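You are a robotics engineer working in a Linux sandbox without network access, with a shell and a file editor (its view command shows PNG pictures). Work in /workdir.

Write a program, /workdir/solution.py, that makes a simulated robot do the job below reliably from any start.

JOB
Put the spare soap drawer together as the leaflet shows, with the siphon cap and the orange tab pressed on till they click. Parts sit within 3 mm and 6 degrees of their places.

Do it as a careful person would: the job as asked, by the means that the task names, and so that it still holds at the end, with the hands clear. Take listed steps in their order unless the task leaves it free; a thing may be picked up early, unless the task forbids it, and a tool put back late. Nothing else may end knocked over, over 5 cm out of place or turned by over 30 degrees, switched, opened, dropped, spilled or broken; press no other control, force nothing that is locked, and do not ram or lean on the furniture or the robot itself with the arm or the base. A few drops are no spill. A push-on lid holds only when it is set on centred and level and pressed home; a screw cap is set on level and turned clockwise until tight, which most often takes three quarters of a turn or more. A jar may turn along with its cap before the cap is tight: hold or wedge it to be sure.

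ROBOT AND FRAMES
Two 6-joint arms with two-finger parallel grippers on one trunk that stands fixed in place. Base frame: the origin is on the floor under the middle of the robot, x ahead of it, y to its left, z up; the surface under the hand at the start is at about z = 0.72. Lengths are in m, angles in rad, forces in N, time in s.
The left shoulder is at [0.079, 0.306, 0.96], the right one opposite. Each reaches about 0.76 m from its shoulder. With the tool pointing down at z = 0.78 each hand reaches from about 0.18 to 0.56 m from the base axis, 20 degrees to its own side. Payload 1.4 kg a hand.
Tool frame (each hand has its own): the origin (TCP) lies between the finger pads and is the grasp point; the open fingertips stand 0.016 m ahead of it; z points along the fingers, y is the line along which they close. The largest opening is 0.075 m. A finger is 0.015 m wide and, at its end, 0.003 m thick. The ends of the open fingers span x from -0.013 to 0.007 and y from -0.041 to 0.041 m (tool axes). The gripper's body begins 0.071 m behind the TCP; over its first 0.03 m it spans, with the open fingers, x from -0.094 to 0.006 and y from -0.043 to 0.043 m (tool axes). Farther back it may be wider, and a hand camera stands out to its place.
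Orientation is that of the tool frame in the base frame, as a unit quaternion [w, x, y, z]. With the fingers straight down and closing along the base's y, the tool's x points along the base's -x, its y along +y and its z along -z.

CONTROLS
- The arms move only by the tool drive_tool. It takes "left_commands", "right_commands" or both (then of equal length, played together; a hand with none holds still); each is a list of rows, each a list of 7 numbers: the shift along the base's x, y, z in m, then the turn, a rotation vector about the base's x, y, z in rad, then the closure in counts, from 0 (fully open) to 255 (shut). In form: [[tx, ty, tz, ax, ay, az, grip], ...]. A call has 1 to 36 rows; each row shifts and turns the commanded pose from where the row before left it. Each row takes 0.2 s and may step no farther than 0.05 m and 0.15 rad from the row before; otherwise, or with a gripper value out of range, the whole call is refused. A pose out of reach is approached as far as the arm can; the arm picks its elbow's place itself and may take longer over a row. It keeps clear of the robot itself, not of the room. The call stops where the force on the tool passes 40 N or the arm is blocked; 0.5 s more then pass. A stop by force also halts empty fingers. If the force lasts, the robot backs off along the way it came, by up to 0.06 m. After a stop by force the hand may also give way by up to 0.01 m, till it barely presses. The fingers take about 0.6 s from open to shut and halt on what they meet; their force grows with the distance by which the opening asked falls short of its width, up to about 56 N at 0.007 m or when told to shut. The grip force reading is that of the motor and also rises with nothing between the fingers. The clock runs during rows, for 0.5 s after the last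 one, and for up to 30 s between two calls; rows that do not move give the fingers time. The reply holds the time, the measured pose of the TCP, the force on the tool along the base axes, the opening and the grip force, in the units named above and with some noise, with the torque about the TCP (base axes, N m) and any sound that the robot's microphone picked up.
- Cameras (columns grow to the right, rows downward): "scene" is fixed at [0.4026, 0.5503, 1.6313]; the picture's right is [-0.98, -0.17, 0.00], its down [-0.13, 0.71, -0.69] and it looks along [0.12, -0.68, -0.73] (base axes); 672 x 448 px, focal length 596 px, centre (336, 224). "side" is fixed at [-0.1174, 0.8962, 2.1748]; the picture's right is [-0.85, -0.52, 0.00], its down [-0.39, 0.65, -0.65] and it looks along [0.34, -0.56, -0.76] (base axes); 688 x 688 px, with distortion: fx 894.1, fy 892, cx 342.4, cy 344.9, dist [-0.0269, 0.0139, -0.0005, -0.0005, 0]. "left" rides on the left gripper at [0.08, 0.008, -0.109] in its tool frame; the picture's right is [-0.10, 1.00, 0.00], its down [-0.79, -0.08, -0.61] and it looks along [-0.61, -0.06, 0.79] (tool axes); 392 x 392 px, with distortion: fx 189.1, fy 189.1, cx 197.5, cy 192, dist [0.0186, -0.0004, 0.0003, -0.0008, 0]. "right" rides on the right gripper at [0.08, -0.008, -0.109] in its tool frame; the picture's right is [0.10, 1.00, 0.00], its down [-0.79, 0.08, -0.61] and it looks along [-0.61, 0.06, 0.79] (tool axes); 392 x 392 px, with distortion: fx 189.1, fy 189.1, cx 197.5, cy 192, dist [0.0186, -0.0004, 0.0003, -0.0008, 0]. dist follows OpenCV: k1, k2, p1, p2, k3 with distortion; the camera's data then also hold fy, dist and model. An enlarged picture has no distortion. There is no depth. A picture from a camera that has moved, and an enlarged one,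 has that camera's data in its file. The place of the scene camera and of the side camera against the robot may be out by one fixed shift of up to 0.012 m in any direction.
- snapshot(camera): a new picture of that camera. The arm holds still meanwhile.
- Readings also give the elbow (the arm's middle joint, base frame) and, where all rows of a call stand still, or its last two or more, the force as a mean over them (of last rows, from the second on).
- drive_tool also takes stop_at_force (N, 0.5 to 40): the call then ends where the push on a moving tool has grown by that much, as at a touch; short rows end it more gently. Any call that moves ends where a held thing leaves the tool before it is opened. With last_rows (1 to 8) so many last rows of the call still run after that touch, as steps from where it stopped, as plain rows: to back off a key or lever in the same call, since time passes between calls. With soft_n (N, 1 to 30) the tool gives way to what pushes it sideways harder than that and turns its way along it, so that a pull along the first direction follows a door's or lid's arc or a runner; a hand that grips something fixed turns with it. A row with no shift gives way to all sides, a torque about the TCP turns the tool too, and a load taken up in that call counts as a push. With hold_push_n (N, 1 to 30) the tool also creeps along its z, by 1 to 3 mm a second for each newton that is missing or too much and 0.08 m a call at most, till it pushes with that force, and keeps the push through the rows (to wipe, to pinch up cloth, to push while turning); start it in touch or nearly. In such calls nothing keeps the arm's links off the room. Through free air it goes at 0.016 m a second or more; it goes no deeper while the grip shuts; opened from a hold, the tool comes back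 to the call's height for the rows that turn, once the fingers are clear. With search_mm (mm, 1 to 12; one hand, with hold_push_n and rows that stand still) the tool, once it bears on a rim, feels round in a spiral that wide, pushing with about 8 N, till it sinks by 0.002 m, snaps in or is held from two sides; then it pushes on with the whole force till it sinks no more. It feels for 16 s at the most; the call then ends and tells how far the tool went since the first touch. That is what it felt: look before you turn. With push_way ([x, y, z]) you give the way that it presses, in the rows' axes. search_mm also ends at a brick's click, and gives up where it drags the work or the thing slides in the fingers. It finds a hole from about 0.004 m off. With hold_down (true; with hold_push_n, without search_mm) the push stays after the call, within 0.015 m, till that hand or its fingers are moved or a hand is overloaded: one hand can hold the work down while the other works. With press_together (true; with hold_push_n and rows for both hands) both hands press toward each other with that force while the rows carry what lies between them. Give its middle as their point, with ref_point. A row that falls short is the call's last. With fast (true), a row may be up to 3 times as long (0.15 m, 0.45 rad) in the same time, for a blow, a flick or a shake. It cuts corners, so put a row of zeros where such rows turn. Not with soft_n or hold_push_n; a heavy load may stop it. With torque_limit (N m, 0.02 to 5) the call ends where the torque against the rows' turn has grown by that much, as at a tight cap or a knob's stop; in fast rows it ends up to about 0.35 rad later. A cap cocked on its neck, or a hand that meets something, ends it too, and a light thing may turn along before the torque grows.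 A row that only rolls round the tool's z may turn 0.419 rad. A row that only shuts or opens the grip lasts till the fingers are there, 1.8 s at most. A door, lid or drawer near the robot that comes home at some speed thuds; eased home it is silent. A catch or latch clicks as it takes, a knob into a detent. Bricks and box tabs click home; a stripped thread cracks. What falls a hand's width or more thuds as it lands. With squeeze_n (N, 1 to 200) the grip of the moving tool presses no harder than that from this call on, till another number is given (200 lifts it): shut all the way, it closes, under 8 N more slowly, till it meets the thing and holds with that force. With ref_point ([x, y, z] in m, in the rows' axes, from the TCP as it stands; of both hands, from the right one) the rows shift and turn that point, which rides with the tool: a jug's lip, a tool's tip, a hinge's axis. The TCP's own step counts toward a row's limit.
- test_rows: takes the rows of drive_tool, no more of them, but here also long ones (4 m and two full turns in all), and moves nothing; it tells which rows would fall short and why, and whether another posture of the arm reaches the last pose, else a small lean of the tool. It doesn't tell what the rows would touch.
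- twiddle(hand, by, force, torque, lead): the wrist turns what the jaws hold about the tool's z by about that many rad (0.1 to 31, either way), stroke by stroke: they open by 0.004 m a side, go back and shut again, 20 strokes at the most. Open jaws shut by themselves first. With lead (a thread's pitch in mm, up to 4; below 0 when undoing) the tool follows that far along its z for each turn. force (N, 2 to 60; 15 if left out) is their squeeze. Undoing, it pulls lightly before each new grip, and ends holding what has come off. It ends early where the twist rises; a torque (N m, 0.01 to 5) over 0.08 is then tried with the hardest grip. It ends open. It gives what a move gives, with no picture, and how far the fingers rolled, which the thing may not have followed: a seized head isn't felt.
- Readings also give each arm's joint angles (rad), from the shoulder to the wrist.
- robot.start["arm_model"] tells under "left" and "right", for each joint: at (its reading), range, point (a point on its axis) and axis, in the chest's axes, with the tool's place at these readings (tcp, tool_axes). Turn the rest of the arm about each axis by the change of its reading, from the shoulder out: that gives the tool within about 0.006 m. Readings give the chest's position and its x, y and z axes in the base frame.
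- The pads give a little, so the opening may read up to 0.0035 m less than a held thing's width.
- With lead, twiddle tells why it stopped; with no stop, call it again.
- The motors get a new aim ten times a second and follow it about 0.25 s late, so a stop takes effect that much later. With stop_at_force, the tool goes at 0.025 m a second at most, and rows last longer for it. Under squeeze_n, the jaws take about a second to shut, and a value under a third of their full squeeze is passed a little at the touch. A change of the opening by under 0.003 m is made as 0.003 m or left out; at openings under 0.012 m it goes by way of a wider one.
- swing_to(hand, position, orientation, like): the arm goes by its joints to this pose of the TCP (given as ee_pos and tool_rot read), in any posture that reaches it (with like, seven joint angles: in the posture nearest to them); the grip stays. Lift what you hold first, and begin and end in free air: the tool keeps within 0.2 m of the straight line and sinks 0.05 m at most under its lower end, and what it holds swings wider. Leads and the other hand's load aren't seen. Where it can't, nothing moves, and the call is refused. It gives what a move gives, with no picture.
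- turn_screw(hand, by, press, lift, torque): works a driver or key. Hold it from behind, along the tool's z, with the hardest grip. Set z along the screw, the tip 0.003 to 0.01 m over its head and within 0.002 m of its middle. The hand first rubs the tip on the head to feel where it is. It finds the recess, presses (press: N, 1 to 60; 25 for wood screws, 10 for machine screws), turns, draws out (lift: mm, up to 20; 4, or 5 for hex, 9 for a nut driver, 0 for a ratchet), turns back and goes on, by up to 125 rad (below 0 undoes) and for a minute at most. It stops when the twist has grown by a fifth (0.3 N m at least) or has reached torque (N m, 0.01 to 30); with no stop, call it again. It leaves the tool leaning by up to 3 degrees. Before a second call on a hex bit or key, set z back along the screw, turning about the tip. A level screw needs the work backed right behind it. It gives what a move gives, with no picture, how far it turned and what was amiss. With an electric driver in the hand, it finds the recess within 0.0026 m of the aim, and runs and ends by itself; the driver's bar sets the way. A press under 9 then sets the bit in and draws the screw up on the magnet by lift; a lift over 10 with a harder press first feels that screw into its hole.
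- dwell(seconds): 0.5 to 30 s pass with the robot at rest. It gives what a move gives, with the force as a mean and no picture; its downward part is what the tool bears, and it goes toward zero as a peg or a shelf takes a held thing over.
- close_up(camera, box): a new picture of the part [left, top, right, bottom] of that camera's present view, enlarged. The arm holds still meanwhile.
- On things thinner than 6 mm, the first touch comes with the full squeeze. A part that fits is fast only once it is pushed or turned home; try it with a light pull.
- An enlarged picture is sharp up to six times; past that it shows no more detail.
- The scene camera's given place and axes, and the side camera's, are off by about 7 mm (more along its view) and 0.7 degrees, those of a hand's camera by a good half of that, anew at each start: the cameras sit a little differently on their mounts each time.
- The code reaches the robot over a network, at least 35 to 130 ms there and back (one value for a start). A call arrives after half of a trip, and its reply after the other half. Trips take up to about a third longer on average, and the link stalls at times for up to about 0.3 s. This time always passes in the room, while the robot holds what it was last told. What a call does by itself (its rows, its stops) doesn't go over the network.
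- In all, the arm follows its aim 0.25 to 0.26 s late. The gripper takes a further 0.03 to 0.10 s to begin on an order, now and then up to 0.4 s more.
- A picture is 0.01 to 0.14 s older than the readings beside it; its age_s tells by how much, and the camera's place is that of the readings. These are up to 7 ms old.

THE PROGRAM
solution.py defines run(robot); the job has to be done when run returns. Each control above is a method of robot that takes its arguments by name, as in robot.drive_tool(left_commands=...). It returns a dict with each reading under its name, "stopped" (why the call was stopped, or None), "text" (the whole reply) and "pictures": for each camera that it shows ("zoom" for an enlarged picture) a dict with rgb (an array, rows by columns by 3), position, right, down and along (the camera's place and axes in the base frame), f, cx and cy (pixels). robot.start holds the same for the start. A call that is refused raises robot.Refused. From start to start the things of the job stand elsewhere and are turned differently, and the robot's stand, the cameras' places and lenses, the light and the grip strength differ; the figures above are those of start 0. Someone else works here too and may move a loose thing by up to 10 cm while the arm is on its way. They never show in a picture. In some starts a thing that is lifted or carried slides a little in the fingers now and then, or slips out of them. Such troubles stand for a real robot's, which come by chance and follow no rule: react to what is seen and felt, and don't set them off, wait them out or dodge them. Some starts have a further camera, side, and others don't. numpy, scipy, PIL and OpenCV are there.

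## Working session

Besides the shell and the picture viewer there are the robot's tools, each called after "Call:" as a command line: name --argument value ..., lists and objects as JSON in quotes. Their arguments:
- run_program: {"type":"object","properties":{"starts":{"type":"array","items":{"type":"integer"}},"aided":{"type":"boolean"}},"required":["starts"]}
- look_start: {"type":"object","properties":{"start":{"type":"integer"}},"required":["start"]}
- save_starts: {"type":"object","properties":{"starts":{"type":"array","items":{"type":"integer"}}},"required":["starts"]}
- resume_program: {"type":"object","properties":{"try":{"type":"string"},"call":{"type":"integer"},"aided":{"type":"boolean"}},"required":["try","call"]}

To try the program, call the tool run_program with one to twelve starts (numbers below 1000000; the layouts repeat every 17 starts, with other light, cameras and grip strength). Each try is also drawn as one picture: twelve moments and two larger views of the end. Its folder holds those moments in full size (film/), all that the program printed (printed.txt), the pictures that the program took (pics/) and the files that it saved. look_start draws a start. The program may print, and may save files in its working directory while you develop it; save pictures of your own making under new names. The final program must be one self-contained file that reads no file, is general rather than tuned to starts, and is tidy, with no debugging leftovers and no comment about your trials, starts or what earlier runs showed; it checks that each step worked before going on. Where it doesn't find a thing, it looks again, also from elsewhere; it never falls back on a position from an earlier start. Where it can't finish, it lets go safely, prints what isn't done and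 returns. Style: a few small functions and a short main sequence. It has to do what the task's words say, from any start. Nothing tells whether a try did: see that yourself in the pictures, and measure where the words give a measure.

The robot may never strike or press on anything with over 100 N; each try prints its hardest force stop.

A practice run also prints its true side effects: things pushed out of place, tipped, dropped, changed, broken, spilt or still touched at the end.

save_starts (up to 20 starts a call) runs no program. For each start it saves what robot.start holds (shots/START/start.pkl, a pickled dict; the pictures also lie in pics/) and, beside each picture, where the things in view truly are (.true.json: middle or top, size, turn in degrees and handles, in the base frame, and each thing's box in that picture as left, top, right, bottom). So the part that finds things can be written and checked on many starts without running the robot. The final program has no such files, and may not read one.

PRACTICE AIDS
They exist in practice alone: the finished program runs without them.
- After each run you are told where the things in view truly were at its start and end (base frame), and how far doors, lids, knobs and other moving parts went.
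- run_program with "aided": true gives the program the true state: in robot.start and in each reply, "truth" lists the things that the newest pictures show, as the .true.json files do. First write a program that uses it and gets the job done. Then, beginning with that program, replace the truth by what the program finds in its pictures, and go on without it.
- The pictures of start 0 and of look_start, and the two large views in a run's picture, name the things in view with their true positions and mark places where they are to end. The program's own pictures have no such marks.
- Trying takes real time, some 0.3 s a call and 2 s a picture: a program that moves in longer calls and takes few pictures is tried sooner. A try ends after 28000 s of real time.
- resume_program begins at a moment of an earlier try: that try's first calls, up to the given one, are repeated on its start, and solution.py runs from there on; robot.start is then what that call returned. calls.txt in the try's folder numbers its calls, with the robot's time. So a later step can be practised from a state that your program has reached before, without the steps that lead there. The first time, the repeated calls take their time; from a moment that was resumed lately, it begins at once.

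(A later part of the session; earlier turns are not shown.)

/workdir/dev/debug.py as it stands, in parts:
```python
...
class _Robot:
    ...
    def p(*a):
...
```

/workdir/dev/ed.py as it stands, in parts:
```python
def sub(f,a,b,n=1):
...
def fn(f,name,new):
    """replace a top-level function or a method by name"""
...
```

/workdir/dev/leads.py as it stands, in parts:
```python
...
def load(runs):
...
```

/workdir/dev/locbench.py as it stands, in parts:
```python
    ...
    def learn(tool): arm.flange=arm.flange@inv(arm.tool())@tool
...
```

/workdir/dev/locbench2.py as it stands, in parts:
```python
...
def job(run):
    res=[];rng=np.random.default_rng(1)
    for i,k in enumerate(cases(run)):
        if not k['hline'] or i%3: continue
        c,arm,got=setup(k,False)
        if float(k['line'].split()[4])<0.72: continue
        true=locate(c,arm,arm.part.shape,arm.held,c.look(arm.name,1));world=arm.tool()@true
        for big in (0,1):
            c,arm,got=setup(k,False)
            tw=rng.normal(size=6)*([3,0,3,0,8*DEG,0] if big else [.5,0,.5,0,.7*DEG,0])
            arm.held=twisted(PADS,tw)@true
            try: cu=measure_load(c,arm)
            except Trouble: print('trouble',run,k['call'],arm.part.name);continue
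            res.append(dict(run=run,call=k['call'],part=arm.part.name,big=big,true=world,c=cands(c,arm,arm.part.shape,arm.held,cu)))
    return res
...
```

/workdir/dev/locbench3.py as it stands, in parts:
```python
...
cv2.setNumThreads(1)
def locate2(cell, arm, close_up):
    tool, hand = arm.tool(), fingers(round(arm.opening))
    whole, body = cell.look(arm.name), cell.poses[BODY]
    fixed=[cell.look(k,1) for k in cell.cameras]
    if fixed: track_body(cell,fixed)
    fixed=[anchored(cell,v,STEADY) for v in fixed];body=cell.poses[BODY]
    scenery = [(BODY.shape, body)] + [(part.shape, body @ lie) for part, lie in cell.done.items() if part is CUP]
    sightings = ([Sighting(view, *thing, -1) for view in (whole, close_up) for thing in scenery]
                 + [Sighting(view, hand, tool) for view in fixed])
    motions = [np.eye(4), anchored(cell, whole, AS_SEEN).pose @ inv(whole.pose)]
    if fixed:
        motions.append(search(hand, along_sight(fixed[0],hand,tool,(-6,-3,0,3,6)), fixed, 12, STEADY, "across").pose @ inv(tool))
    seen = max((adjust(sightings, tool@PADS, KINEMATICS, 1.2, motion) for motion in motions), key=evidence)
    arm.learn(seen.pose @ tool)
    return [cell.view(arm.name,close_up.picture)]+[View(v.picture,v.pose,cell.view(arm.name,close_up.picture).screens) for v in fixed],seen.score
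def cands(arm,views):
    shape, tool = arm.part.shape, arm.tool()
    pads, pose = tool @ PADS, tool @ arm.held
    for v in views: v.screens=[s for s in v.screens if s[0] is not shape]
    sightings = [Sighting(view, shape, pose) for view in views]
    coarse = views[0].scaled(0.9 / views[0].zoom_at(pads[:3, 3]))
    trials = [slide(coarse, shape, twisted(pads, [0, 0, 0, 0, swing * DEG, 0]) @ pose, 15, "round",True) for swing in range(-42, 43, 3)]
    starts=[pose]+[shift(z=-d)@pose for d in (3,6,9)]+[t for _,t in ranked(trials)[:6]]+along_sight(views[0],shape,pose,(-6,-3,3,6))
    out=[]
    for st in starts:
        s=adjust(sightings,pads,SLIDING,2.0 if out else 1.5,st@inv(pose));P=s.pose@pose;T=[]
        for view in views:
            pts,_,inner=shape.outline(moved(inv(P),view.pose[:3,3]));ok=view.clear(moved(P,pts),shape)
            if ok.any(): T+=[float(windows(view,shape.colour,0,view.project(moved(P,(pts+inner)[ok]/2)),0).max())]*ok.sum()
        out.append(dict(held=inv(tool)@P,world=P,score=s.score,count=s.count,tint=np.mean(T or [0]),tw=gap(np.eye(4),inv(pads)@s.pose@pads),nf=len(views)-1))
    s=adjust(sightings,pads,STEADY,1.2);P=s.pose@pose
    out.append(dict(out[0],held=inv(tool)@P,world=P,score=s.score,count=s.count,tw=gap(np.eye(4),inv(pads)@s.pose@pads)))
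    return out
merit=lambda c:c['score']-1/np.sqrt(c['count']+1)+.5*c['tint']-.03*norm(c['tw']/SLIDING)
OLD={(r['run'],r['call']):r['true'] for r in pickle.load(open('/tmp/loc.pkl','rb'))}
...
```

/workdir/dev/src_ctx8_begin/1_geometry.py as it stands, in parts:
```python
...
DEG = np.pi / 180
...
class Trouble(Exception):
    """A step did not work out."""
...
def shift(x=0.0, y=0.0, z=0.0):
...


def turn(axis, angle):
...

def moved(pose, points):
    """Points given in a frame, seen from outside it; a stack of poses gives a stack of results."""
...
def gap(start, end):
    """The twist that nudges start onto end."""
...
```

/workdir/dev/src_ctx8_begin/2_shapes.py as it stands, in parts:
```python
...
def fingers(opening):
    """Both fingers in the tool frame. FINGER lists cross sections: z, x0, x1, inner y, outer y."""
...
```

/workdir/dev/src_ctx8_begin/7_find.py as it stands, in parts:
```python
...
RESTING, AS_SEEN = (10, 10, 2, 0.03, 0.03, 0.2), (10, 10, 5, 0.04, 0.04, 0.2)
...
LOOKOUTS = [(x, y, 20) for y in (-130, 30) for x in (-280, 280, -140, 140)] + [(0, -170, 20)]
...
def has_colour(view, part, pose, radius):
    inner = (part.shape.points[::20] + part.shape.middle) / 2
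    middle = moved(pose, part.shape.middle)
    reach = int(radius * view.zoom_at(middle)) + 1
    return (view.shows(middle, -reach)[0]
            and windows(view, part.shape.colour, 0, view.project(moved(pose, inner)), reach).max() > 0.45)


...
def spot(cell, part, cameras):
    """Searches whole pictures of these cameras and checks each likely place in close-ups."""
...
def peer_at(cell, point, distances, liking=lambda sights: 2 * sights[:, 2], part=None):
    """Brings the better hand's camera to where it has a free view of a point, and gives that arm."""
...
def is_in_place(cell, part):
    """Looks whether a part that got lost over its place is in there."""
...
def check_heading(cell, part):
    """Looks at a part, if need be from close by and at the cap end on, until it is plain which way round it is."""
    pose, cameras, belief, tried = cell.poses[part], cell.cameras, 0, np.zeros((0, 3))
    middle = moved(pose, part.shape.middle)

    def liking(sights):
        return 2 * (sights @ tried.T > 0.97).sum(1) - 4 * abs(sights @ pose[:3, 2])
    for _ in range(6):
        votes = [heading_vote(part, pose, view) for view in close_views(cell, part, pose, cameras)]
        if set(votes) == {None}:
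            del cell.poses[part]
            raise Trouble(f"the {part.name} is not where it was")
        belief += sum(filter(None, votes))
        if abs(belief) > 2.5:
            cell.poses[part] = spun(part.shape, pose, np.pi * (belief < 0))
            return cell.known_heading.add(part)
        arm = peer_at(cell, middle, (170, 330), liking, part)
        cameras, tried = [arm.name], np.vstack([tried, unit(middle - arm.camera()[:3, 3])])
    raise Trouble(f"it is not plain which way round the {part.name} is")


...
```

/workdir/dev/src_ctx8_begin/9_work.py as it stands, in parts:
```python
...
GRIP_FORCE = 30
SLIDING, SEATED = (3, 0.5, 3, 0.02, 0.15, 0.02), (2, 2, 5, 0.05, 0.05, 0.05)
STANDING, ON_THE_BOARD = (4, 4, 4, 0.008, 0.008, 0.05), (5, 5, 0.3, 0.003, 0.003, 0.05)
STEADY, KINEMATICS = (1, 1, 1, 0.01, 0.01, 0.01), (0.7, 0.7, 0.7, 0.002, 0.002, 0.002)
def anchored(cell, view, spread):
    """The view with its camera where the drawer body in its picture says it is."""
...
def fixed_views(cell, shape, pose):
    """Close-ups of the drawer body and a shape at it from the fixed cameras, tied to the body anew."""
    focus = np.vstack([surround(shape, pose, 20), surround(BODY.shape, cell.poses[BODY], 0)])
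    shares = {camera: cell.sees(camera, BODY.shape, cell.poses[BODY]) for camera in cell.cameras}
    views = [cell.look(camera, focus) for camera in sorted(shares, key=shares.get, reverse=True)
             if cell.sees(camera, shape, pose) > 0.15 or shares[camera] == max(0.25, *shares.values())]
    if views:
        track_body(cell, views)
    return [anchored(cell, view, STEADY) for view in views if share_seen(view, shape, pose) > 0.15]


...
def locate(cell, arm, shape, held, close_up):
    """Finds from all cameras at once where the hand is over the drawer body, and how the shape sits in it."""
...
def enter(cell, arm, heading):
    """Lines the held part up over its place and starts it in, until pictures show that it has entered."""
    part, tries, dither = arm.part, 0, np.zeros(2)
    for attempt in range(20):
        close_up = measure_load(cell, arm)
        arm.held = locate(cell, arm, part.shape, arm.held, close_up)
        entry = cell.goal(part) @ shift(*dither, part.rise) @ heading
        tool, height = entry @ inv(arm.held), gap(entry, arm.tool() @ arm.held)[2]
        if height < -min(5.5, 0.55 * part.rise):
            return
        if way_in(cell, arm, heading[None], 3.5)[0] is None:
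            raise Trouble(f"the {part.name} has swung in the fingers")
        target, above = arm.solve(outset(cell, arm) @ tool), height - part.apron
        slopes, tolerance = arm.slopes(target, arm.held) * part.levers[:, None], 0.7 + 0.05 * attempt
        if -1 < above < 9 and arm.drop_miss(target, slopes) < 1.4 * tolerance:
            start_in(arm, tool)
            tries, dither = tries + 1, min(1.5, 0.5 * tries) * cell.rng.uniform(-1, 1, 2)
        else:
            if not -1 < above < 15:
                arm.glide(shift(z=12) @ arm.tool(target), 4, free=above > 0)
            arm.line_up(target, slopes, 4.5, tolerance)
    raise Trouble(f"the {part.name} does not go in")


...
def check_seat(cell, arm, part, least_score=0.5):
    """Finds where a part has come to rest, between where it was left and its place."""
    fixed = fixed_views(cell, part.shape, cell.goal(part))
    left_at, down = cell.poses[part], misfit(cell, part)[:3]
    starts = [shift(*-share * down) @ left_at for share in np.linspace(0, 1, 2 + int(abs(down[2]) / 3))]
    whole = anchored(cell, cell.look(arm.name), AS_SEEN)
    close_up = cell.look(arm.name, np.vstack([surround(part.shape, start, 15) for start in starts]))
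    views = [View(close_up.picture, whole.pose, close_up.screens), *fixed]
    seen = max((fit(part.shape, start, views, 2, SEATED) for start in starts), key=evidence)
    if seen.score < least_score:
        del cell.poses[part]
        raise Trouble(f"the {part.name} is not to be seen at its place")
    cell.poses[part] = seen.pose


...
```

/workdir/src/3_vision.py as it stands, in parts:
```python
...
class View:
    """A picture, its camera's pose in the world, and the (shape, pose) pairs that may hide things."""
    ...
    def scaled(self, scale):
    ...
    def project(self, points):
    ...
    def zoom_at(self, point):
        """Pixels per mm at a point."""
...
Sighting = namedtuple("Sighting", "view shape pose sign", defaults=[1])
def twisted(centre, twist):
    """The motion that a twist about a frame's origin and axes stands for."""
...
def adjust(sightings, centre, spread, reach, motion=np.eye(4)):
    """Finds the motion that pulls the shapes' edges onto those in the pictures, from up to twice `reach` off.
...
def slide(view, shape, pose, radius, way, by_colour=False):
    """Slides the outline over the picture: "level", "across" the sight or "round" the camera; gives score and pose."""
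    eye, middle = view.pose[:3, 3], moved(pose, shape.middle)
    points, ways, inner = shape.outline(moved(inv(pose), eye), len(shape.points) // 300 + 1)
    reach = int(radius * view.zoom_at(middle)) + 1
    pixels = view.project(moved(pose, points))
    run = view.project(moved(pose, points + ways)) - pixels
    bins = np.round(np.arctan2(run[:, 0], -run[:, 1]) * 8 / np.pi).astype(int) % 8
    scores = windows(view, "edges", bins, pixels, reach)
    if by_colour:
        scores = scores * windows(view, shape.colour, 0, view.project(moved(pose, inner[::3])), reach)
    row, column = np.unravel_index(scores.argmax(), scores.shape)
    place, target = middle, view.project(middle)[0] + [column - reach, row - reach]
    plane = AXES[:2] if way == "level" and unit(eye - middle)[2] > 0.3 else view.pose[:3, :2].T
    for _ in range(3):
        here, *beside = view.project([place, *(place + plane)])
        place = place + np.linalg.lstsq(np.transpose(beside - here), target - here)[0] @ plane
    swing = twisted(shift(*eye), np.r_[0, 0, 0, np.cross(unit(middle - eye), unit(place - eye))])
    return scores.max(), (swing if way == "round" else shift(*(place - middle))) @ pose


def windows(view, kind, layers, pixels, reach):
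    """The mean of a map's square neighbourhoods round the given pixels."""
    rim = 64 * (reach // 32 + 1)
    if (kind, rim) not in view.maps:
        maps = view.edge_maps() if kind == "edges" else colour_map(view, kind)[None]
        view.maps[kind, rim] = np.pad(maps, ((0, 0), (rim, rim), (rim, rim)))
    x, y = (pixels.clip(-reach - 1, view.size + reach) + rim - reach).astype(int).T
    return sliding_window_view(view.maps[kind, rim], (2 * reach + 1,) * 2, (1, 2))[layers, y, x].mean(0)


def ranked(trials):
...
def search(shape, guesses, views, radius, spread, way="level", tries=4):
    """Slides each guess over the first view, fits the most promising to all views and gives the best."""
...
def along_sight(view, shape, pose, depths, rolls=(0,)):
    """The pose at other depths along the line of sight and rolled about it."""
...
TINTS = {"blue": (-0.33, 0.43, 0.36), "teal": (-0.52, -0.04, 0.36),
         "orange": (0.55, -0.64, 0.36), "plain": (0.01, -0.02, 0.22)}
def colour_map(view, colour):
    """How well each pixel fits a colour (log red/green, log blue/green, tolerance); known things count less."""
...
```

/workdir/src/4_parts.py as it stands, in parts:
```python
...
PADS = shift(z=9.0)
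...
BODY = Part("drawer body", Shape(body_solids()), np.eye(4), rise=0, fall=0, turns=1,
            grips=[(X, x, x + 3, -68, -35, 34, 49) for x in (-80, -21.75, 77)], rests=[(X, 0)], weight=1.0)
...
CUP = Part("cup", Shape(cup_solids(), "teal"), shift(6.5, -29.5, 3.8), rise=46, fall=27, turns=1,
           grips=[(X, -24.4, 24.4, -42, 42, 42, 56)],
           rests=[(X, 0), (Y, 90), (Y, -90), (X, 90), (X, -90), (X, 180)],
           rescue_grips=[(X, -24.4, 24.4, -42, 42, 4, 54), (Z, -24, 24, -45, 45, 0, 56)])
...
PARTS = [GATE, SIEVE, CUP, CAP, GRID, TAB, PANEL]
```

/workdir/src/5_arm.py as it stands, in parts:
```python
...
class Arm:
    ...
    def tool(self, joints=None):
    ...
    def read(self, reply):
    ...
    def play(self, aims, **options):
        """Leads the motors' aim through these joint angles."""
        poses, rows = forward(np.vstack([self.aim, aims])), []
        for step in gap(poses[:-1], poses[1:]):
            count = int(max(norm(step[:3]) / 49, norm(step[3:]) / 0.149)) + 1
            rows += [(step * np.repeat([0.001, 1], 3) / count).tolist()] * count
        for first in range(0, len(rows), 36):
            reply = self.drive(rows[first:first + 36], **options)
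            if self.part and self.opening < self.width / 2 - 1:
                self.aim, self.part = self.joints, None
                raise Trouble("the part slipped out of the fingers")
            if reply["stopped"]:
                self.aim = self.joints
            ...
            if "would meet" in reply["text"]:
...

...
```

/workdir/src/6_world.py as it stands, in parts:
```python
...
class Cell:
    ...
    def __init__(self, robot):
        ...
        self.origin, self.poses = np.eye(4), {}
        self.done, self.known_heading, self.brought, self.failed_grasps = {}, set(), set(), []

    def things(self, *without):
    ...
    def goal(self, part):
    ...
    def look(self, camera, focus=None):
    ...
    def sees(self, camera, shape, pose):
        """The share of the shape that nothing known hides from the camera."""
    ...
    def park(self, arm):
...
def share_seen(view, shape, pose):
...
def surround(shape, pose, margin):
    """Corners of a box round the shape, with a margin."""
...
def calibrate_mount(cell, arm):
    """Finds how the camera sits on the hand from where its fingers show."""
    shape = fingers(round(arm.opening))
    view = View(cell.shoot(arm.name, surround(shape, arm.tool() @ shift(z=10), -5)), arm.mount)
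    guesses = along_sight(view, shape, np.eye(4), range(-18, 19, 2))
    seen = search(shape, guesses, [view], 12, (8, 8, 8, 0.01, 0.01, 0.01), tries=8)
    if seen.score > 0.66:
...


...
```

```bash
cd /workdir && cat > /tmp/ev3.py <<'P'
exec(open('/workdir/dev/lib.py').read())
R=pickle.load(open('/tmp/loc3.pkl','rb'));P={p.name:p for p in PARTS}
print(np.percentile([r['sc'] for r in R],[0,5,50]),np.percentile([norm(r['d'][:3]) for r in R],[50,90,100]))
def err(r,c):
    sh=P[r['part']].shape;return norm(moved(c['world'],sh.corners)-moved(r['true'],sh.corners),axis=1).max()
def ev(name,st,idx,key,early=2):
    o={0:[],1:[],2:[]}
    for r in R:
        C=r[st];b=max([C[i] for i in (idx if C[idx[0]]['score']<early else idx[:1])],key=lambda c:key(c,r))
        o[r['big']].append((err(r,b),r['part'][:3]+str(b['nf'])))
    print('%-16s'%name,*['%d: %d %d %d %s|'%(len(v),sum(e>1 for e,_ in v),sum(e>2 for e,_ in v),sum(e>4 for e,_ in v),' '.join(p for e,p in v if e>2+2*(b>0))) for b,v in o.items()])
m=lambda t,p:lambda c,r:c['score']-1/np.sqrt(c['count']+1)+t*c['tint']-p*norm(c['tw']/SLIDING)
for st in('c1','c'):
  for n,idx in(('steady',[14]),('near',[0]),('down',range(4)),('down+sw',range(10)),('all',range(14)),('all+steady',range(15))):
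    ev(n+' oracle',st,idx,lambda c,r:-err(r,c))
    if len(idx)>4:
        for t,p in((0,0),(0,.03),(.5,.03),(0,.06),(.5,.06)): ev(' %.1f %.2f'%(t,p),st,idx,m(t,p))
  ev('early.8',st,range(15),m(.5,.03),.8);ev('early.85',st,range(15),m(.5,.03),.85)
  print()
P
python3 /tmp/ev3.py
```

```text
[0.66 0.7  0.79] [1.01 2.08 5.43]
steady oracle    122: 9 0 0 | 64: 64 64 60 gat0 gat0 sie0 gat0 sie0 cup0 gri0 gat0 cup0 gat0 gat0 sie0 cap0 gri0 tab0 pan0 gat0 sie0 cup0 cap0 gat0 sie0 cap0 tab0 cup0 cap0 tab0 pan0 gat0 sie0 gat0 sie0 cap0 cap0 cap0 gri0 gat0 sie0 cap0 gri0 pan0 sie0 cup0 tab0 gat0 cap0 gri0 tab0 pan0 gat0 sie0 cap0 gri0 tab0 pan0 gat0 sie0 cap0 gri0 pan0| 58: 55 54 49 gat0 sie0 gat0 cup0 cap0 tab0 pan0 sie0 tab0 gat0 gat0 cup0 gri0 pan0 gat0 cup0 cap0 gri0 sie0 cup0 gri0 tab0 pan0 sie0 cup0 gri0 sie0 cup0 pan0 sie0 cup0 cap0 cap0 pan0 gat0 cup0 tab0 gat0 gri0 tab0 pan0 sie0 cup0 tab0 gat0 cup0 gri0 gat0 cup0|
near oracle      122: 24 5 0 cup0 sie0 sie0 sie0 sie0| 64: 61 60 56 gat0 gat0 sie0 gat0 sie0 cup0 gri0 gat0 cup0 tab0 gat0 gat0 sie0 cap0 gri0 tab0 gat0 sie0 cup0 cap0 gat0 sie0 cap0 tab0 gat0 cup0 cap0 tab0 gat0 sie0 gat0 sie0 cap0 cap0 cap0 gat0 sie0 cap0 gri0 gat0 sie0 tab0 gat0 cap0 gri0 tab0 pan0 gat0 sie0 cap0 gri0 tab0 pan0 sie0 cap0 gri0| 58: 46 41 34 gat0 sie0 gat0 cap0 tab0 pan0 sie0 gat0 gat0 cup0 cup0 gri0 cup0 gri0 tab0 pan0 sie0 cup0 gri0 sie0 pan0 sie0 cup0 cap0 cup0 gat0 pan0 sie0 cup0 tab0 gat0 cup0 gat0 cup0|
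down oracle      122: 20 1 0 sie0| 64: 16 12 8 cap0 cap0 cap0 cap0 cap0 cap0 cap0 pan0| 58: 36 29 20 gat0 cap0 tab0 pan0 gat0 cup0 cup0 gri0 cup0 pan0 cup0 cap0 cup0 gat0 pan0 tab0 gat0 cup0 gat0 cup0|
down+sw oracle   122: 18 0 0 | 64: 15 12 8 cap0 cap0 cap0 cap0 cap0 cap0 cap0 pan0| 58: 14 5 2 cap0 cap0|
 0.0 0.00        122: 24 3 1 sie0 pan0 pan0| 64: 19 15 9 cap0 cap0 cap0 tab0 cap0 cap0 cap0 cap0 pan0| 58: 16 10 4 cap0 tab0 pan0 cap0|
 0.0 0.03        122: 24 2 1 sie0 pan0| 64: 19 15 10 cap0 cap0 cap0 tab0 cap0 cap0 cap0 cap0 pan0 cap0| 58: 16 10 3 cap0 pan0 cap0|
 0.5 0.03        122: 25 4 2 sie0 pan0 tab0 tab0| 64: 20 15 9 cap0 cap0 cap0 tab0 cap0 cap0 cap0 cap0 pan0| 58: 17 11 4 cap0 tab0 pan0 cap0|
 0.0 0.06        122: 24 1 0 sie0| 64: 20 16 12 sie0 cup0 cap0 cap0 cap0 tab0 cap0 cap0 cap0 cap0 pan0 cap0| 58: 16 11 3 cap0 pan0 cap0|
 0.5 0.06        122: 25 3 1 sie0 tab0 tab0| 64: 20 15 10 cap0 cap0 cap0 tab0 cap0 cap0 cap0 cap0 pan0 cap0| 58: 17 12 3 cap0 pan0 cap0|
all oracle       122: 17 0 0 | 64: 15 12 8 cap0 cap0 cap0 cap0 cap0 cap0 cap0 pan0| 58: 14 4 2 cap0 cap0|
 0.0 0.00        122: 25 3 1 sie0 pan0 pan0| 64: 19 15 9 cap0 cap0 cap0 tab0 cap0 cap0 cap0 cap0 pan0| 58: 16 9 3 cap0 pan0 cap0|
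 0.0 0.03        122: 25 2 1 sie0 pan0| 64: 19 15 10 cap0 cap0 cap0 tab0 cap0 cap0 cap0 cap0 pan0 cap0| 58: 16 8 3 cap0 pan0 cap0|
 0.5 0.03        122: 26 4 2 sie0 pan0 tab0 tab0| 64: 20 15 9 cap0 cap0 cap0 tab0 cap0 cap0 cap0 cap0 pan0| 58: 16 9 4 cap0 tab0 pan0 cap0|
 0.0 0.06        122: 25 1 0 sie0| 64: 20 16 12 sie0 cup0 cap0 cap0 cap0 tab0 cap0 cap0 cap0 cap0 pan0 cap0| 58: 16 9 3 cap0 pan0 cap0|
 0.5 0.06        122: 26 3 1 sie0 tab0 tab0| 64: 20 15 10 cap0 cap0 cap0 tab0 cap0 cap0 cap0 cap0 pan0 cap0| 58: 18 11 4 cap0 pan0 cap0 tab0|
all+steady oracle 122: 4 0 0 | 64: 15 12 8 cap0 cap0 cap0 cap0 cap0 cap0 cap0 pan0| 58: 14 4 2 cap0 cap0|
 0.0 0.00        122: 21 3 1 sie0 pan0 pan0| 64: 19 15 9 cap0 cap0 cap0 tab0 cap0 cap0 cap0 cap0 pan0| 58: 16 9 3 cap0 pan0 cap0|
 0.0 0.03        122: 19 2 1 sie0 pan0| 64: 19 15 10 cap0 cap0 cap0 tab0 cap0 cap0 cap0 cap0 pan0 cap0| 58: 16 8 3 cap0 pan0 cap0|
 0.5 0.03        122: 21 4 2 sie0 pan0 tab0 tab0| 64: 20 15 9 cap0 cap0 cap0 tab0 cap0 cap0 cap0 cap0 pan0| 58: 16 9 4 cap0 tab0 pan0 cap0|
 0.0 0.06        122: 17 1 0 sie0| 64: 20 16 12 sie0 cup0 cap0 cap0 cap0 tab0 cap0 cap0 cap0 cap0 pan0 cap0| 58: 17 10 3 cap0 pan0 cap0|
 0.5 0.06        122: 19 3 1 sie0 tab0 tab0| 64: 20 15 10 cap0 cap0 cap0 tab0 cap0 cap0 cap0 cap0 pan0 cap0| 58: 19 12 4 cap0 pan0 cap0 tab0|
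early.8          122: 22 2 1 sie0 pan0| 64: 20 15 9 cap0 cap0 cap0 tab0 cap0 cap0 cap0 cap0 pan0| 58: 16 9 5 cap0 tab0 pan0 cap0 gat0|
early.85         122: 20 2 1 sie0 pan0| 64: 20 15 9 cap0 cap0 cap0 tab0 cap0 cap0 cap0 cap0 pan0| 58: 16 9 5 cap0 tab0 pan0 cap0 gat0|

steady oracle    122: 11 5 1 sie0 pan1 sie1 tab2 tab2| 64: 16 12 9 cap1 cap2 cap1 tab1 cap1 cap1 cap2 cap2 pan2| 58: 14 10 4 cap0 tab1 pan1 cap0|
near oracle      122: 16 2 1 sie0 pan1| 64: 13 11 9 cap1 cap2 cap1 tab1 cap1 cap1 cap2 cap2 pan2| 58: 12 6 3 cap0 tab1 cap0|
down oracle      122: 15 1 1 pan1| 64: 10 6 4 cap1 tab1 cap1 cap1| 58: 11 5 3 cap0 tab1 cap0|
down+sw oracle   122: 13 1 1 pan1| 64: 10 6 4 cap1 tab1 cap1 cap1| 58: 9 4 3 cap0 tab1 cap0|
 0.0 0.00        122: 15 2 1 sie0 pan1| 64: 10 7 4 cap1 tab1 cap1 cap1| 58: 11 5 4 cap0 tab1 cap0 tab2|
 0.0 0.03        122: 15 2 1 sie0 pan1| 64: 10 7 5 cap1 cap1 tab1 cap1 cap1| 58: 11 5 4 cap0 tab1 cap0 tab2|
 0.5 0.03        122: 15 2 1 sie0 pan1| 64: 10 7 5 cap1 cap1 tab1 cap1 cap1| 58: 11 5 4 cap0 tab1 cap0 tab2|
 0.0 0.06        122: 15 2 1 sie0 pan1| 64: 10 7 5 cap1 cap1 tab1 cap1 cap1| 58: 11 5 4 cap0 tab1 cap0 tab2|
 0.5 0.06        122: 15 2 1 sie0 pan1| 64: 10 7 5 cap1 cap1 tab1 cap1 cap1| 58: 11 5 4 cap0 tab1 cap0 tab2|
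all oracle       122: 13 1 1 pan1| 64: 10 5 4 cap1 tab1 cap1 cap1| 58: 8 3 3 cap0 tab1 cap0|
 0.0 0.00        122: 17 3 1 sie0 pan1 tab2| 64: 11 8 4 cap1 tab1 cap1 cap1| 58: 10 4 3 cap0 tab1 cap0|
 0.0 0.03        122: 17 3 1 sie0 pan1 tab2| 64: 11 8 5 cap1 cap1 tab1 cap1 cap1| 58: 10 4 3 cap0 tab1 cap0|
 0.5 0.03        122: 17 3 1 sie0 pan1 tab2| 64: 11 8 5 cap1 cap1 tab1 cap1 cap1| 58: 10 4 3 cap0 tab1 cap0|
 0.0 0.06        122: 17 3 1 sie0 pan1 tab2| 64: 11 8 5 cap1 cap1 tab1 cap1 cap1| 58: 10 4 3 cap0 tab1 cap0|
 0.5 0.06        122: 17 3 1 sie0 pan1 tab2| 64: 11 8 5 cap1 cap1 tab1 cap1 cap1| 58: 10 4 3 cap0 tab1 cap0|
all+steady oracle 122: 6 1 1 pan1| 64: 10 5 4 cap1 tab1 cap1 cap1| 58: 7 3 3 cap0 tab1 cap0|
 0.0 0.00        122: 17 3 1 sie0 pan1 tab2| 64: 11 8 4 cap1 tab1 cap1 cap1| 58: 9 4 3 cap0 tab1 cap0|
 0.0 0.03        122: 15 3 1 sie0 pan1 tab2| 64: 11 7 5 cap1 cap1 tab1 cap1 cap1| 58: 9 4 3 cap0 tab1 cap0|
 0.5 0.03        122: 16 3 1 sie0 pan1 tab2| 64: 11 7 5 cap1 cap1 tab1 cap1 cap1| 58: 9 4 3 cap0 tab1 cap0|
 0.0 0.06        122: 15 3 1 sie0 pan1 tab2| 64: 11 7 5 cap1 cap1 tab1 cap1 cap1| 58: 9 4 3 cap0 tab1 cap0|
 0.5 0.06        122: 15 3 1 sie0 pan1 tab2| 64: 11 7 5 cap1 cap1 tab1 cap1 cap1| 58: 9 4 3 cap0 tab1 cap0|
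early.8          122: 17 3 1 sie0 pan1 tab2| 64: 11 8 5 cap1 cap1 tab1 cap1 cap1| 58: 9 3 3 cap0 tab1 cap0|
early.85         122: 17 3 1 sie0 pan1 tab2| 64: 11 8 5 cap1 cap1 tab1 cap1 cap1| 58: 9 4 3 cap0 tab1 cap0|
```

```bash
cd /workdir && python3 - <<'P'
exec(open('dev/ed.py').read())
f='dev/locbench3.py'
sub(f,"pads, pose = tool @ PADS, tool @ arm.held","pads, pose = tool @ PADS@ turn(Y, np.arctan2(tool[2, 0], tool[2, 2])), tool @ arm.held")
sub(f,"starts=[pose]+[shift(z=-d)@pose for d in (3,6,9)]+[t for _,t in ranked(trials)[:6]]+along_sight(views[0],shape,pose,(-6,-3,3,6))","starts=[pose]+[shift(*-d*pads[:3,2])@pose for d in (3,6,9)]+[t for _,t in ranked(trials)[:6]]+[shift(*-d*pads[:3,2])@pose for d in (-3,-6)]+[shift(*d*pads[:3,0])@pose for d in (-4,4)]")
sub(f,"def locate2","SLIDING=(1.2,.5,5,.02,.1,.02)\ndef locate2")
sub(f,"+.5*c['tint']-.03*","-.03*")
P
sed -i "s/^R=pickle/SLIDING=(1.2,.5,5,.02,.1,.02);R=pickle/; s/('steady',\[14\]),('near',\[0\]),('down',range(4)),//; s/((0,0),(0,.03),(.5,.03),(0,.06),(.5,.06))/((0,.015),(0,.03),(.3,.03),(0,.05))/; s/m(.5,.03),.8/m(0,.03),.8/g" /tmp/ev3.py; export OMP_NUM_THREADS=1 OPENBLAS_NUM_THREADS=1; python3 dev/locbench3.py && python3 /tmp/ev3.py
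```

```text
244
[0.66 0.7  0.79] [1.01 2.08 5.43]
down+sw oracle   122: 10 1 0 pan0| 64: 10 2 0 | 58: 20 15 7 gat0 cap0 gat0 tab0 cap0 gat0 gat0|
 0.0 0.01        122: 19 7 1 sie0 cup0 pan0 pan0 tab0 tab0 tab0| 64: 16 4 0 | 58: 23 18 12 gat0 cap0 tab0 pan0 gat0 tab0 cap0 cap0 tab0 gat0 pan0 gat0|
 0.0 0.03        122: 18 4 0 sie0 cup0 pan0 tab0| 64: 16 4 0 | 58: 23 18 11 gat0 cap0 pan0 gat0 tab0 cap0 cap0 tab0 gat0 pan0 gat0|
 0.3 0.03        122: 20 7 2 sie0 cup0 cap0 pan0 tab0 tab0 tab0| 64: 16 4 0 | 58: 24 19 11 gat0 cap0 pan0 gat0 tab0 cap0 cap0 tab0 gat0 pan0 gat0|
 0.0 0.05        122: 18 4 0 sie0 cup0 pan0 tab0| 64: 16 4 0 | 58: 23 18 11 gat0 cap0 pan0 gat0 tab0 cap0 cap0 tab0 gat0 pan0 gat0|
all oracle       122: 9 1 0 pan0| 64: 10 1 0 | 58: 20 14 7 gat0 cap0 gat0 tab0 cap0 gat0 gat0|
 0.0 0.01        122: 21 8 0 sie0 cup0 pan0 tab0 tab0 tab0 tab0 cup0| 64: 16 4 0 | 58: 24 19 10 gat0 cap0 pan0 gat0 tab0 cap0 cap0 gat0 pan0 gat0|
 0.0 0.03        122: 19 5 0 sie0 cup0 pan0 tab0 cup0| 64: 16 4 0 | 58: 23 18 10 gat0 cap0 pan0 gat0 tab0 cap0 cap0 gat0 pan0 gat0|
 0.3 0.03        122: 20 7 2 sie0 cup0 cap0 pan0 tab0 tab0 tab0| 64: 16 4 0 | 58: 24 18 10 gat0 cap0 pan0 gat0 tab0 cap0 cap0 gat0 pan0 gat0|
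 0.0 0.05        122: 19 5 0 sie0 cup0 pan0 tab0 cup0| 64: 16 4 0 | 58: 24 19 11 gat0 cap0 tab0 pan0 gat0 tab0 cap0 cap0 gat0 pan0 gat0|
all+steady oracle 122: 3 0 0 | 64: 10 1 0 | 58: 20 14 7 gat0 cap0 gat0 tab0 cap0 gat0 gat0|
 0.0 0.01        122: 21 8 0 sie0 cup0 pan0 tab0 tab0 tab0 tab0 cup0| 64: 16 4 0 | 58: 24 19 10 gat0 cap0 pan0 gat0 tab0 cap0 cap0 gat0 pan0 gat0|
 0.0 0.03        122: 17 3 0 sie0 cup0 cup0| 64: 16 4 0 | 58: 23 18 10 gat0 cap0 pan0 gat0 tab0 cap0 cap0 gat0 pan0 gat0|
 0.3 0.03        122: 18 5 2 sie0 cap0 tab0 tab0 tab0| 64: 16 4 0 | 58: 24 18 10 gat0 cap0 pan0 gat0 tab0 cap0 cap0 gat0 pan0 gat0|
 0.0 0.05        122: 17 3 0 sie0 cup0 cup0| 64: 16 4 0 | 58: 24 19 11 gat0 cap0 tab0 pan0 gat0 tab0 cap0 cap0 gat0 pan0 gat0|
early.8          122: 18 4 0 sie0 cup0 pan0 cup0| 64: 17 6 1 cap0| 58: 22 17 10 gat0 cap0 pan0 gat0 tab0 cap0 cap0 gat0 pan0 gat0|
early.85         122: 17 3 0 sie0 cup0 cup0| 64: 16 4 0 | 58: 23 18 10 gat0 cap0 pan0 gat0 tab0 cap0 cap0 gat0 pan0 gat0|

down+sw oracle   122: 7 0 0 | 64: 8 0 0 | 58: 10 6 3 cap0 cap0 tab2|
 0.0 0.01        122: 12 2 0 sie0 tab2| 64: 9 3 0 | 58: 12 6 4 cap0 cap1 cap0 tab2|
 0.0 0.03        122: 12 2 0 sie0 tab2| 64: 9 3 0 | 58: 12 6 4 cap0 cap1 cap0 tab2|
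 0.3 0.03        122: 12 2 0 sie0 tab2| 64: 9 3 0 | 58: 12 6 4 cap0 cap1 cap0 tab2|
 0.0 0.05        122: 12 2 0 sie0 tab2| 64: 9 3 0 | 58: 12 6 4 cap0 cap1 cap0 tab2|
all oracle       122: 6 0 0 | 64: 8 0 0 | 58: 8 5 2 cap0 cap0|
 0.0 0.01        122: 13 2 0 sie0 tab2| 64: 9 3 0 | 58: 10 5 3 cap0 cap1 cap0|
 0.0 0.03        122: 13 2 0 sie0 tab2| 64: 9 3 0 | 58: 10 5 3 cap0 cap1 cap0|
 0.3 0.03        122: 13 2 0 sie0 tab2| 64: 9 3 0 | 58: 10 5 3 cap0 cap1 cap0|
 0.0 0.05        122: 13 2 0 sie0 tab2| 64: 9 3 0 | 58: 10 5 3 cap0 cap1 cap0|
all+steady oracle 122: 2 0 0 | 64: 4 0 0 | 58: 7 5 2 cap0 cap0|
 0.0 0.01        122: 11 2 0 sie0 tab2| 64: 7 3 0 | 58: 10 5 3 cap0 cap1 cap0|
 0.0 0.03        122: 11 2 0 sie0 tab2| 64: 7 3 0 | 58: 10 5 3 cap0 cap1 cap0|
 0.3 0.03        122: 11 2 0 sie0 tab2| 64: 7 3 0 | 58: 10 5 3 cap0 cap1 cap0|
 0.0 0.05        122: 11 2 0 sie0 tab2| 64: 7 3 0 | 58: 10 5 3 cap0 cap1 cap0|
early.8          122: 13 3 0 sie0 tab1 tab2| 64: 9 3 0 | 58: 10 5 3 cap0 cap1 cap0|
early.85         122: 12 2 0 sie0 tab2| 64: 8 3 0 | 58: 10 5 3 cap0 cap1 cap0|
```

```bash
cd /workdir && python3 - <<'P'
exec(open('dev/ed.py').read())
f='dev/locbench3.py'
s=open(f).read();a=s.index("    coarse = views[0]");b=s.index("    out=[]")
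s=s[:a]+'''    coarse = [v.scaled(0.9 / v.zoom_at(pads[:3, 3])) for v in views]
    G=[twisted(pads,[0,0,-d,0,sw*DEG,0])@pose for d in (0,4,8) for sw in range(-42,43,3)]
    sc=[[sum(slide(v,shape,g,1,"round",bc)[0] for v in coarse) for g in G] for bc in (True,)]
    starts=[pose]+[shift(*-d*pads[:3,2])@pose for d in (3,6,9)]+[t for _,t in ranked(zip(sc[0][:29],G))[:4]]+[shift(*3*pads[:3,2])@pose]+[t for _,t in ranked(zip(sc[0],G))[:5]]
'''+s[b:]
s=s.replace("C1[:10]","C1[:9]").replace("SLIDING=(1.2,.5,5,.02,.1,.02)","SLIDING=(1.3,.5,5,.02,.13,.02)")
open(f,'w').write(s)
P
sed -i "s/('down+sw',range(10)),('all',range(14)),/('down+sw',[*range(8),14]),('down+up+sw',[*range(9),14]),('grid',[0,*range(9,15)]),/; s/((0,.015),(0,.03),(.3,.03),(0,.05))/((0,.03),(0,.06))/;s/(1.2,.5,5,.02,.1,.02)/(1.3,.5,5,.02,.13,.02)/" /tmp/ev3.py; export OMP_NUM_THREADS=1 OPENBLAS_NUM_THREADS=1; python3 dev/locbench3.py && python3 /tmp/ev3.py
```

```text
244
[0.66 0.7  0.79] [1.01 2.08 5.43]
down+sw oracle   122: 3 0 0 | 64: 10 1 0 | 58: 17 11 3 cap0 tab0 cap0|
 0.0 0.03        122: 16 3 0 tab0 tab0 tab0| 64: 14 5 0 | 58: 18 14 8 cap0 tab0 tab0 pan0 gat0 tab0 cap0 tab0|
 0.0 0.06        122: 14 1 0 tab0| 64: 15 6 0 | 58: 18 14 8 cap0 tab0 tab0 pan0 gat0 tab0 cap0 tab0|
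down+up+sw oracle 122: 3 0 0 | 64: 10 1 0 | 58: 17 11 3 cap0 tab0 cap0|
 0.0 0.03        122: 19 6 0 sie0 cup0 tab0 tab0 tab0 cup0| 64: 14 5 0 | 58: 19 15 8 cap0 tab0 tab0 pan0 gat0 tab0 cap0 tab0|
 0.0 0.06        122: 17 4 0 sie0 cup0 tab0 cup0| 64: 15 6 0 | 58: 19 15 8 cap0 tab0 tab0 pan0 gat0 tab0 cap0 tab0|
grid oracle      122: 3 0 0 | 64: 20 9 6 tab0 sie0 tab0 cap0 cap0 cap0| 58: 16 9 2 cap0 cap0|
 0.0 0.03        122: 19 5 1 sie0 tab0 sie0 tab0 tab0| 64: 23 12 8 cap0 tab0 sie0 cap0 tab0 cap0 cap0 cap0| 58: 17 13 7 cap0 tab0 pan0 tab0 pan0 cap0 tab0|
 0.0 0.06        122: 17 3 1 sie0 tab0 tab0| 64: 23 12 8 cap0 tab0 sie0 cap0 tab0 cap0 cap0 cap0| 58: 18 14 8 cap0 tab0 pan0 tab0 pan0 cap0 tab0 cup0|
all+steady oracle 122: 3 0 0 | 64: 10 1 0 | 58: 15 8 2 cap0 cap0|
 0.0 0.03        122: 22 8 0 sie0 cup0 tab0 tab0 sie0 tab0 tab0 cup0| 64: 17 6 0 | 58: 17 13 6 cap0 tab0 pan0 gat0 tab0 cap0|
 0.0 0.06        122: 19 5 0 sie0 cup0 tab0 tab0 cup0| 64: 17 6 0 | 58: 17 13 6 cap0 tab0 pan0 gat0 tab0 cap0|
early.8          122: 19 7 0 sie0 cup0 tab0 pan0 sie0 tab0 cup0| 64: 17 7 1 cap0| 58: 17 13 7 cap0 tab0 pan0 gat0 tab0 cap0 gat0|
early.85         122: 21 7 0 sie0 cup0 tab0 tab0 sie0 tab0 cup0| 64: 17 6 0 | 58: 18 14 7 cap0 tab0 pan0 gat0 tab0 cap0 gat0|

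down+sw oracle   122: 2 0 0 | 64: 4 1 0 | 58: 7 5 3 cap0 tab0 cap0|
 0.0 0.03        122: 10 2 0 sie0 tab2| 64: 9 3 0 | 58: 10 6 3 cap0 tab0 cap0|
 0.0 0.06        122: 10 2 0 sie0 tab2| 64: 9 2 0 | 58: 10 6 3 cap0 tab0 cap0|
down+up+sw oracle 122: 2 0 0 | 64: 4 1 0 | 58: 7 5 3 cap0 tab0 cap0|
 0.0 0.03        122: 10 2 0 sie0 tab2| 64: 9 3 0 | 58: 10 6 3 cap0 tab0 cap0|
 0.0 0.06        122: 10 2 0 sie0 tab2| 64: 9 2 0 | 58: 10 6 3 cap0 tab0 cap0|
grid oracle      122: 2 0 0 | 64: 4 1 0 | 58: 7 5 3 cap0 tab0 cap0|
 0.0 0.03        122: 11 2 0 sie0 tab2| 64: 8 3 0 | 58: 10 6 3 cap0 tab0 cap0|
 0.0 0.06        122: 11 2 0 sie0 tab2| 64: 8 3 0 | 58: 10 6 3 cap0 tab0 cap0|
all+steady oracle 122: 2 0 0 | 64: 4 1 0 | 58: 7 5 3 cap0 tab0 cap0|
 0.0 0.03        122: 11 2 0 sie0 tab2| 64: 9 3 0 | 58: 10 6 3 cap0 tab0 cap0|
 0.0 0.06        122: 11 2 0 sie0 tab2| 64: 9 3 0 | 58: 10 6 3 cap0 tab0 cap0|
early.8          122: 13 2 0 sie0 tab2| 64: 8 3 0 | 58: 10 6 3 cap0 tab0 cap0|
early.85         122: 12 2 0 sie0 tab2| 64: 9 3 0 | 58: 10 6 3 cap0 tab0 cap0|
```

```bash
cd /workdir && python3 - <<'P'
exec(open('dev/ed.py').read())
sub('3','scores * windows(view, shape.colour, 0,','scores * windows(view, shape, 0,')
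sub('3','''    """The mean of a map's square neighbourhoods round the given pixels."""''','''    """The mean of the square neighbourhoods of the given pixels in the maps of "edges" or of a shape's colour."""''')
fn('3','colour_map','''def colour_map(view, shape):
    """How well each pixel fits a shape's tint (log red/green, log blue/green, tolerance); known things count less."""
    red, green, blue = np.log(view.image).transpose(2, 0, 1)
    u, v, tolerance = TINTS[shape.colour]
    distance = np.hypot((red - green).clip(-0.6, 0.6) - u, (blue - green).clip(-0.7, 0.55) - v)
    unknown, weight = np.ones_like(distance), 0.4 if shape.colour == "plain" else 0.2
    alike = [(other, pose) for other, pose in view.screens if other.colour == shape.colour and other is not shape]
    for corners in (moved(pose, solid.corners) for other, pose in alike for solid in other.solids):
        if moved(inv(view.pose), corners)[:, 2].min() > 5:
            cv2.fillConvexPoly(unknown, cv2.convexHull(view.project(corners).astype(np.int32)), weight)
    return unknown * np.exp(-(distance / tolerance) ** 4)
''')
sub('7','windows(view, part.shape.colour, 0,','windows(view, part.shape, 0,')
sub('9','''SLIDING, SEATED = (3, 0.5, 3, 0.02, 0.15, 0.02), (2, 2, 5, 0.05, 0.05, 0.05)
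''','''FIRM, SLIDING = (0.5, 0.5, 0.5, 0.006, 0.006, 0.006), (1.3, 0.5, 5, 0.02, 0.13, 0.02)
SEATED = (2, 2, 5, 0.05, 0.05, 0.05)
''')
sub('9','''             if cell.sees(camera, shape, pose) > 0.15 or shares[camera] == max(0.25, *shares.values())]''','''             if shares[camera] > 0.15 or cell.sees(camera, shape, pose) > 0.15]''')
sub('9','''    return [anchored(cell, view, STEADY) for view in views if share_seen(view, shape, pose) > 0.15]''','''    return [anchored(cell, view, STEADY) for view in views]''')
fn('9','measure_load','''def showing(views, shape, pose):
    return [view for view in views if share_seen(view, shape, pose) > 0.15]


def fit_load(arm, views):
    """Finds how the part sits in the fingers; it takes clear signs to believe that it slid down or swung in them."""
    shape, tool = arm.part.shape, arm.tool()
    pads, pose = tool @ PADS @ turn(Y, np.arctan2(tool[2, 0], tool[2, 2])), tool @ arm.held
    sightings = [Sighting(view, shape, pose) for view in showing(views, shape, pose)]
    coarse = [view.scaled(0.9 / view.zoom_at(pads[:3, 3])) for view, *_ in sightings]
    swings = [twisted(pads, [0, 0, 0, 0, angle * DEG, 0]) for angle in range(-42, 43, 3)]
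    swings.sort(key=lambda swing: -sum(slide(view, shape, swing @ pose, 1, "round", True)[0] for view in coarse))
    starts = [*swings[:4], *(shift(*-depth * pads[:3, 2]) for depth in (0, 3, 6, 9))]

    def merit(seen):
        change = norm(gap(np.eye(4), inv(pads) @ seen.pose @ pads) / SLIDING)
        return seen.score - 1 / np.sqrt(seen.count + 1) - 0.05 * change - 0.1 * min(change, 0.25)
    best = max(adjust(sightings, pads, FIRM, 1.2), *(adjust(sightings, pads, SLIDING, 2, start) for start in starts),
               key=merit)
    if best.score > 0.45:
        arm.held = inv(tool) @ best.pose @ pose
    return best.score > 0.45


def measure_load(cell, arm):
    """Checks the held part with the hand's camera, unless too much of it is hidden; gives the view."""
    shape = arm.part.shape
    view = cell.look(arm.name, surround(shape, arm.tool() @ arm.held, 20))
    in_the_open = share_seen(View(view.picture, view.pose, cell.things()), shape, arm.tool() @ arm.held) > 0.5
    if in_the_open and not fit_load(arm, [view]):
        raise Trouble(f"the {arm.part.name} is not to be seen in the hand")
    return view
''')
fn('9','locate','''def locate(cell, arm, close_up):
    """Finds from all cameras at once where the hand is over the drawer body; gives their views."""
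    whole, hand, tool = cell.look(arm.name), fingers(round(arm.opening)), arm.tool()
    fixed = fixed_views(cell, arm.part.shape, tool @ arm.held) if arm.part else fixed_views(cell, hand, tool)
    body, watching = cell.poses[BODY], showing(fixed, hand, tool)
    scenery = [(BODY.shape, body)] + [(part.shape, body @ lie) for part, lie in cell.done.items() if part is CUP]
    sightings = ([Sighting(view, *thing, -1) for view in (whole, close_up) for thing in scenery]
                 + [Sighting(view, hand, tool) for view in watching])
    starts = [np.eye(4), anchored(cell, whole, AS_SEEN).pose @ inv(whole.pose)]
    if watching:
        guesses = along_sight(watching[0], hand, tool, range(-6, 7, 3))
        starts.append(search(hand, guesses, watching, 12, STEADY, "across").pose @ inv(tool))
    seen = max((adjust(sightings, tool @ PADS, KINEMATICS, 1.2, start) for start in starts), key=evidence)
    if seen.score < 0.5:
        raise Trouble(f"the {arm.name} hand is not to be made out over the drawer body")
    arm.learn(seen.pose @ tool)
    close_up = cell.view(arm.name, close_up.picture)
    return [close_up, *(View(view.picture, view.pose, close_up.screens) for view in fixed)]
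''')
sub('9','''        close_up = measure_load(cell, arm)
        arm.held = locate(cell, arm, part.shape, arm.held, close_up)
''','''        fit_load(arm, locate(cell, arm, measure_load(cell, arm)))
''')
sub('9','''    fixed = fixed_views(cell, part.shape, cell.goal(part))
''','''    fixed = showing(fixed_views(cell, part.shape, cell.goal(part)), part.shape, cell.goal(part))
''')
sub('9','''    shape = fingers(round(arm.opening))
    fingers_at = locate(cell, arm, shape, np.eye(4), cell.look(arm.name, surround(shape, arm.tool(), 20)))
    tool = cell.poses[part] @ touch @ inv(fingers_at)
''','''    locate(cell, arm, cell.look(arm.name, surround(part.shape, cell.poses[part], 50)))
    tool = cell.poses[part] @ touch
''')
fn('7','find','''def is_doubtful(cell, part, pose):
    """Whether the fixed cameras see the part badly or askew, or were wrong about it before."""
    seen = max(cell.sees(camera, part.shape, pose) for camera in cell.cameras)
    return part is not BODY and (seen < 0.7 or pose[2, :3] @ part.rests[0][2, :3] < 0.98 or part in cell.mistaken)


def find(cell, part):
    """Looks for a part at its place if it was brought there, else with the fixed cameras; in doubt, from the hands."""
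    cell.poses.pop(part, None)
    cell.known_heading.discard(part)
    if part in cell.brought and is_in_place(cell, part):
        return
    cell.brought.discard(part)
    for arm in cell.arms:
        cell.park(arm)
    pose = spot(cell, part, list(cell.cameras))
    points = LOOKOUTS if pose is None else [moved(pose, part.shape.middle)] * is_doubtful(cell, part, pose)
    from_hands = (spot(cell, part, [peer_at(cell, point, (230, 400)).name]) for point in points)
    pose = next((seen for seen in from_hands if seen is not None), pose)
    if pose is None:
        raise Trouble(f"the {part.name} is not to be found")
    cell.poses[part] = pose
''')
sub('6','''        self.done, self.known_heading, self.brought, self.failed_grasps = {}, set(), set(), []
''','''        self.done, self.failed_grasps = {}, []
        self.known_heading, self.brought, self.mistaken = set(), set(), set()

    def lose(self, part):
        del self.poses[part]
        self.mistaken.add(part)
        raise Trouble(f"the {part.name} is not where it was")
''')
sub('7','''            del cell.poses[part]
            raise Trouble(f"the {part.name} is not where it was")
''','''            cell.lose(part)
''')
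sub('9','''        del cell.poses[part]
        raise Trouble(f"the {part.name} is not where it was")
''','''        cell.lose(part)
''')
sub('5','''            if self.part and self.opening < self.width / 2 - 1:''','''            if self.part and (self.opening < self.width / 2 - 1 or "left the tool" in reply["text"]):''')
P
grep -rn "left the tool" runs/0[23]*/log.txt | cut -c1-110 | wc -l; for f in $(grep -l "left the tool" runs/0[23]*/log.txt); do grep -A1 "left the tool" $f | grep -v "left the tool\|^--" | cut -c1-60 | sed "s|^|${f:5:12} |"; done
```

```text
14
025_start25/ [354] SLIP cap [ 431.58 -196.49  114.83]
025_start25/ [726] SLIP panel [183.69 -80.96  80.78]
030_start23/ [197] SLIP cap [  25.4  -124.33   28.14]
030_start23/ [413] SLIP panel [-277.41   12.1   105.39]
030_start23/ [433] SLIP panel [-295.31   -0.26   23.73]
030_start23/ [527] SLIP panel [274.72 -93.63  18.67]
030_start30/ [134] SLIP sieve [-17.33 -14.54 107.88]
030_start30/ [344] SLIP cap [237.65 -77.09  34.31]
030_start32/ [121] SLIP sieve [-336.29  -30.2    98.98]
030_start33/ [309] SLIP grid [ 394.62 -122.07   21.15]
030_start33/ [473] SLIP panel [-164.88 -119.42   23.1 ]
032_start59/ [79] SLIP gate [-220.52 -171.05   25.78]
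032_start64/ [517] SLIP panel [-303.91  -99.77   41.43]
032_start65/ Trying again: the right arm met something.
```

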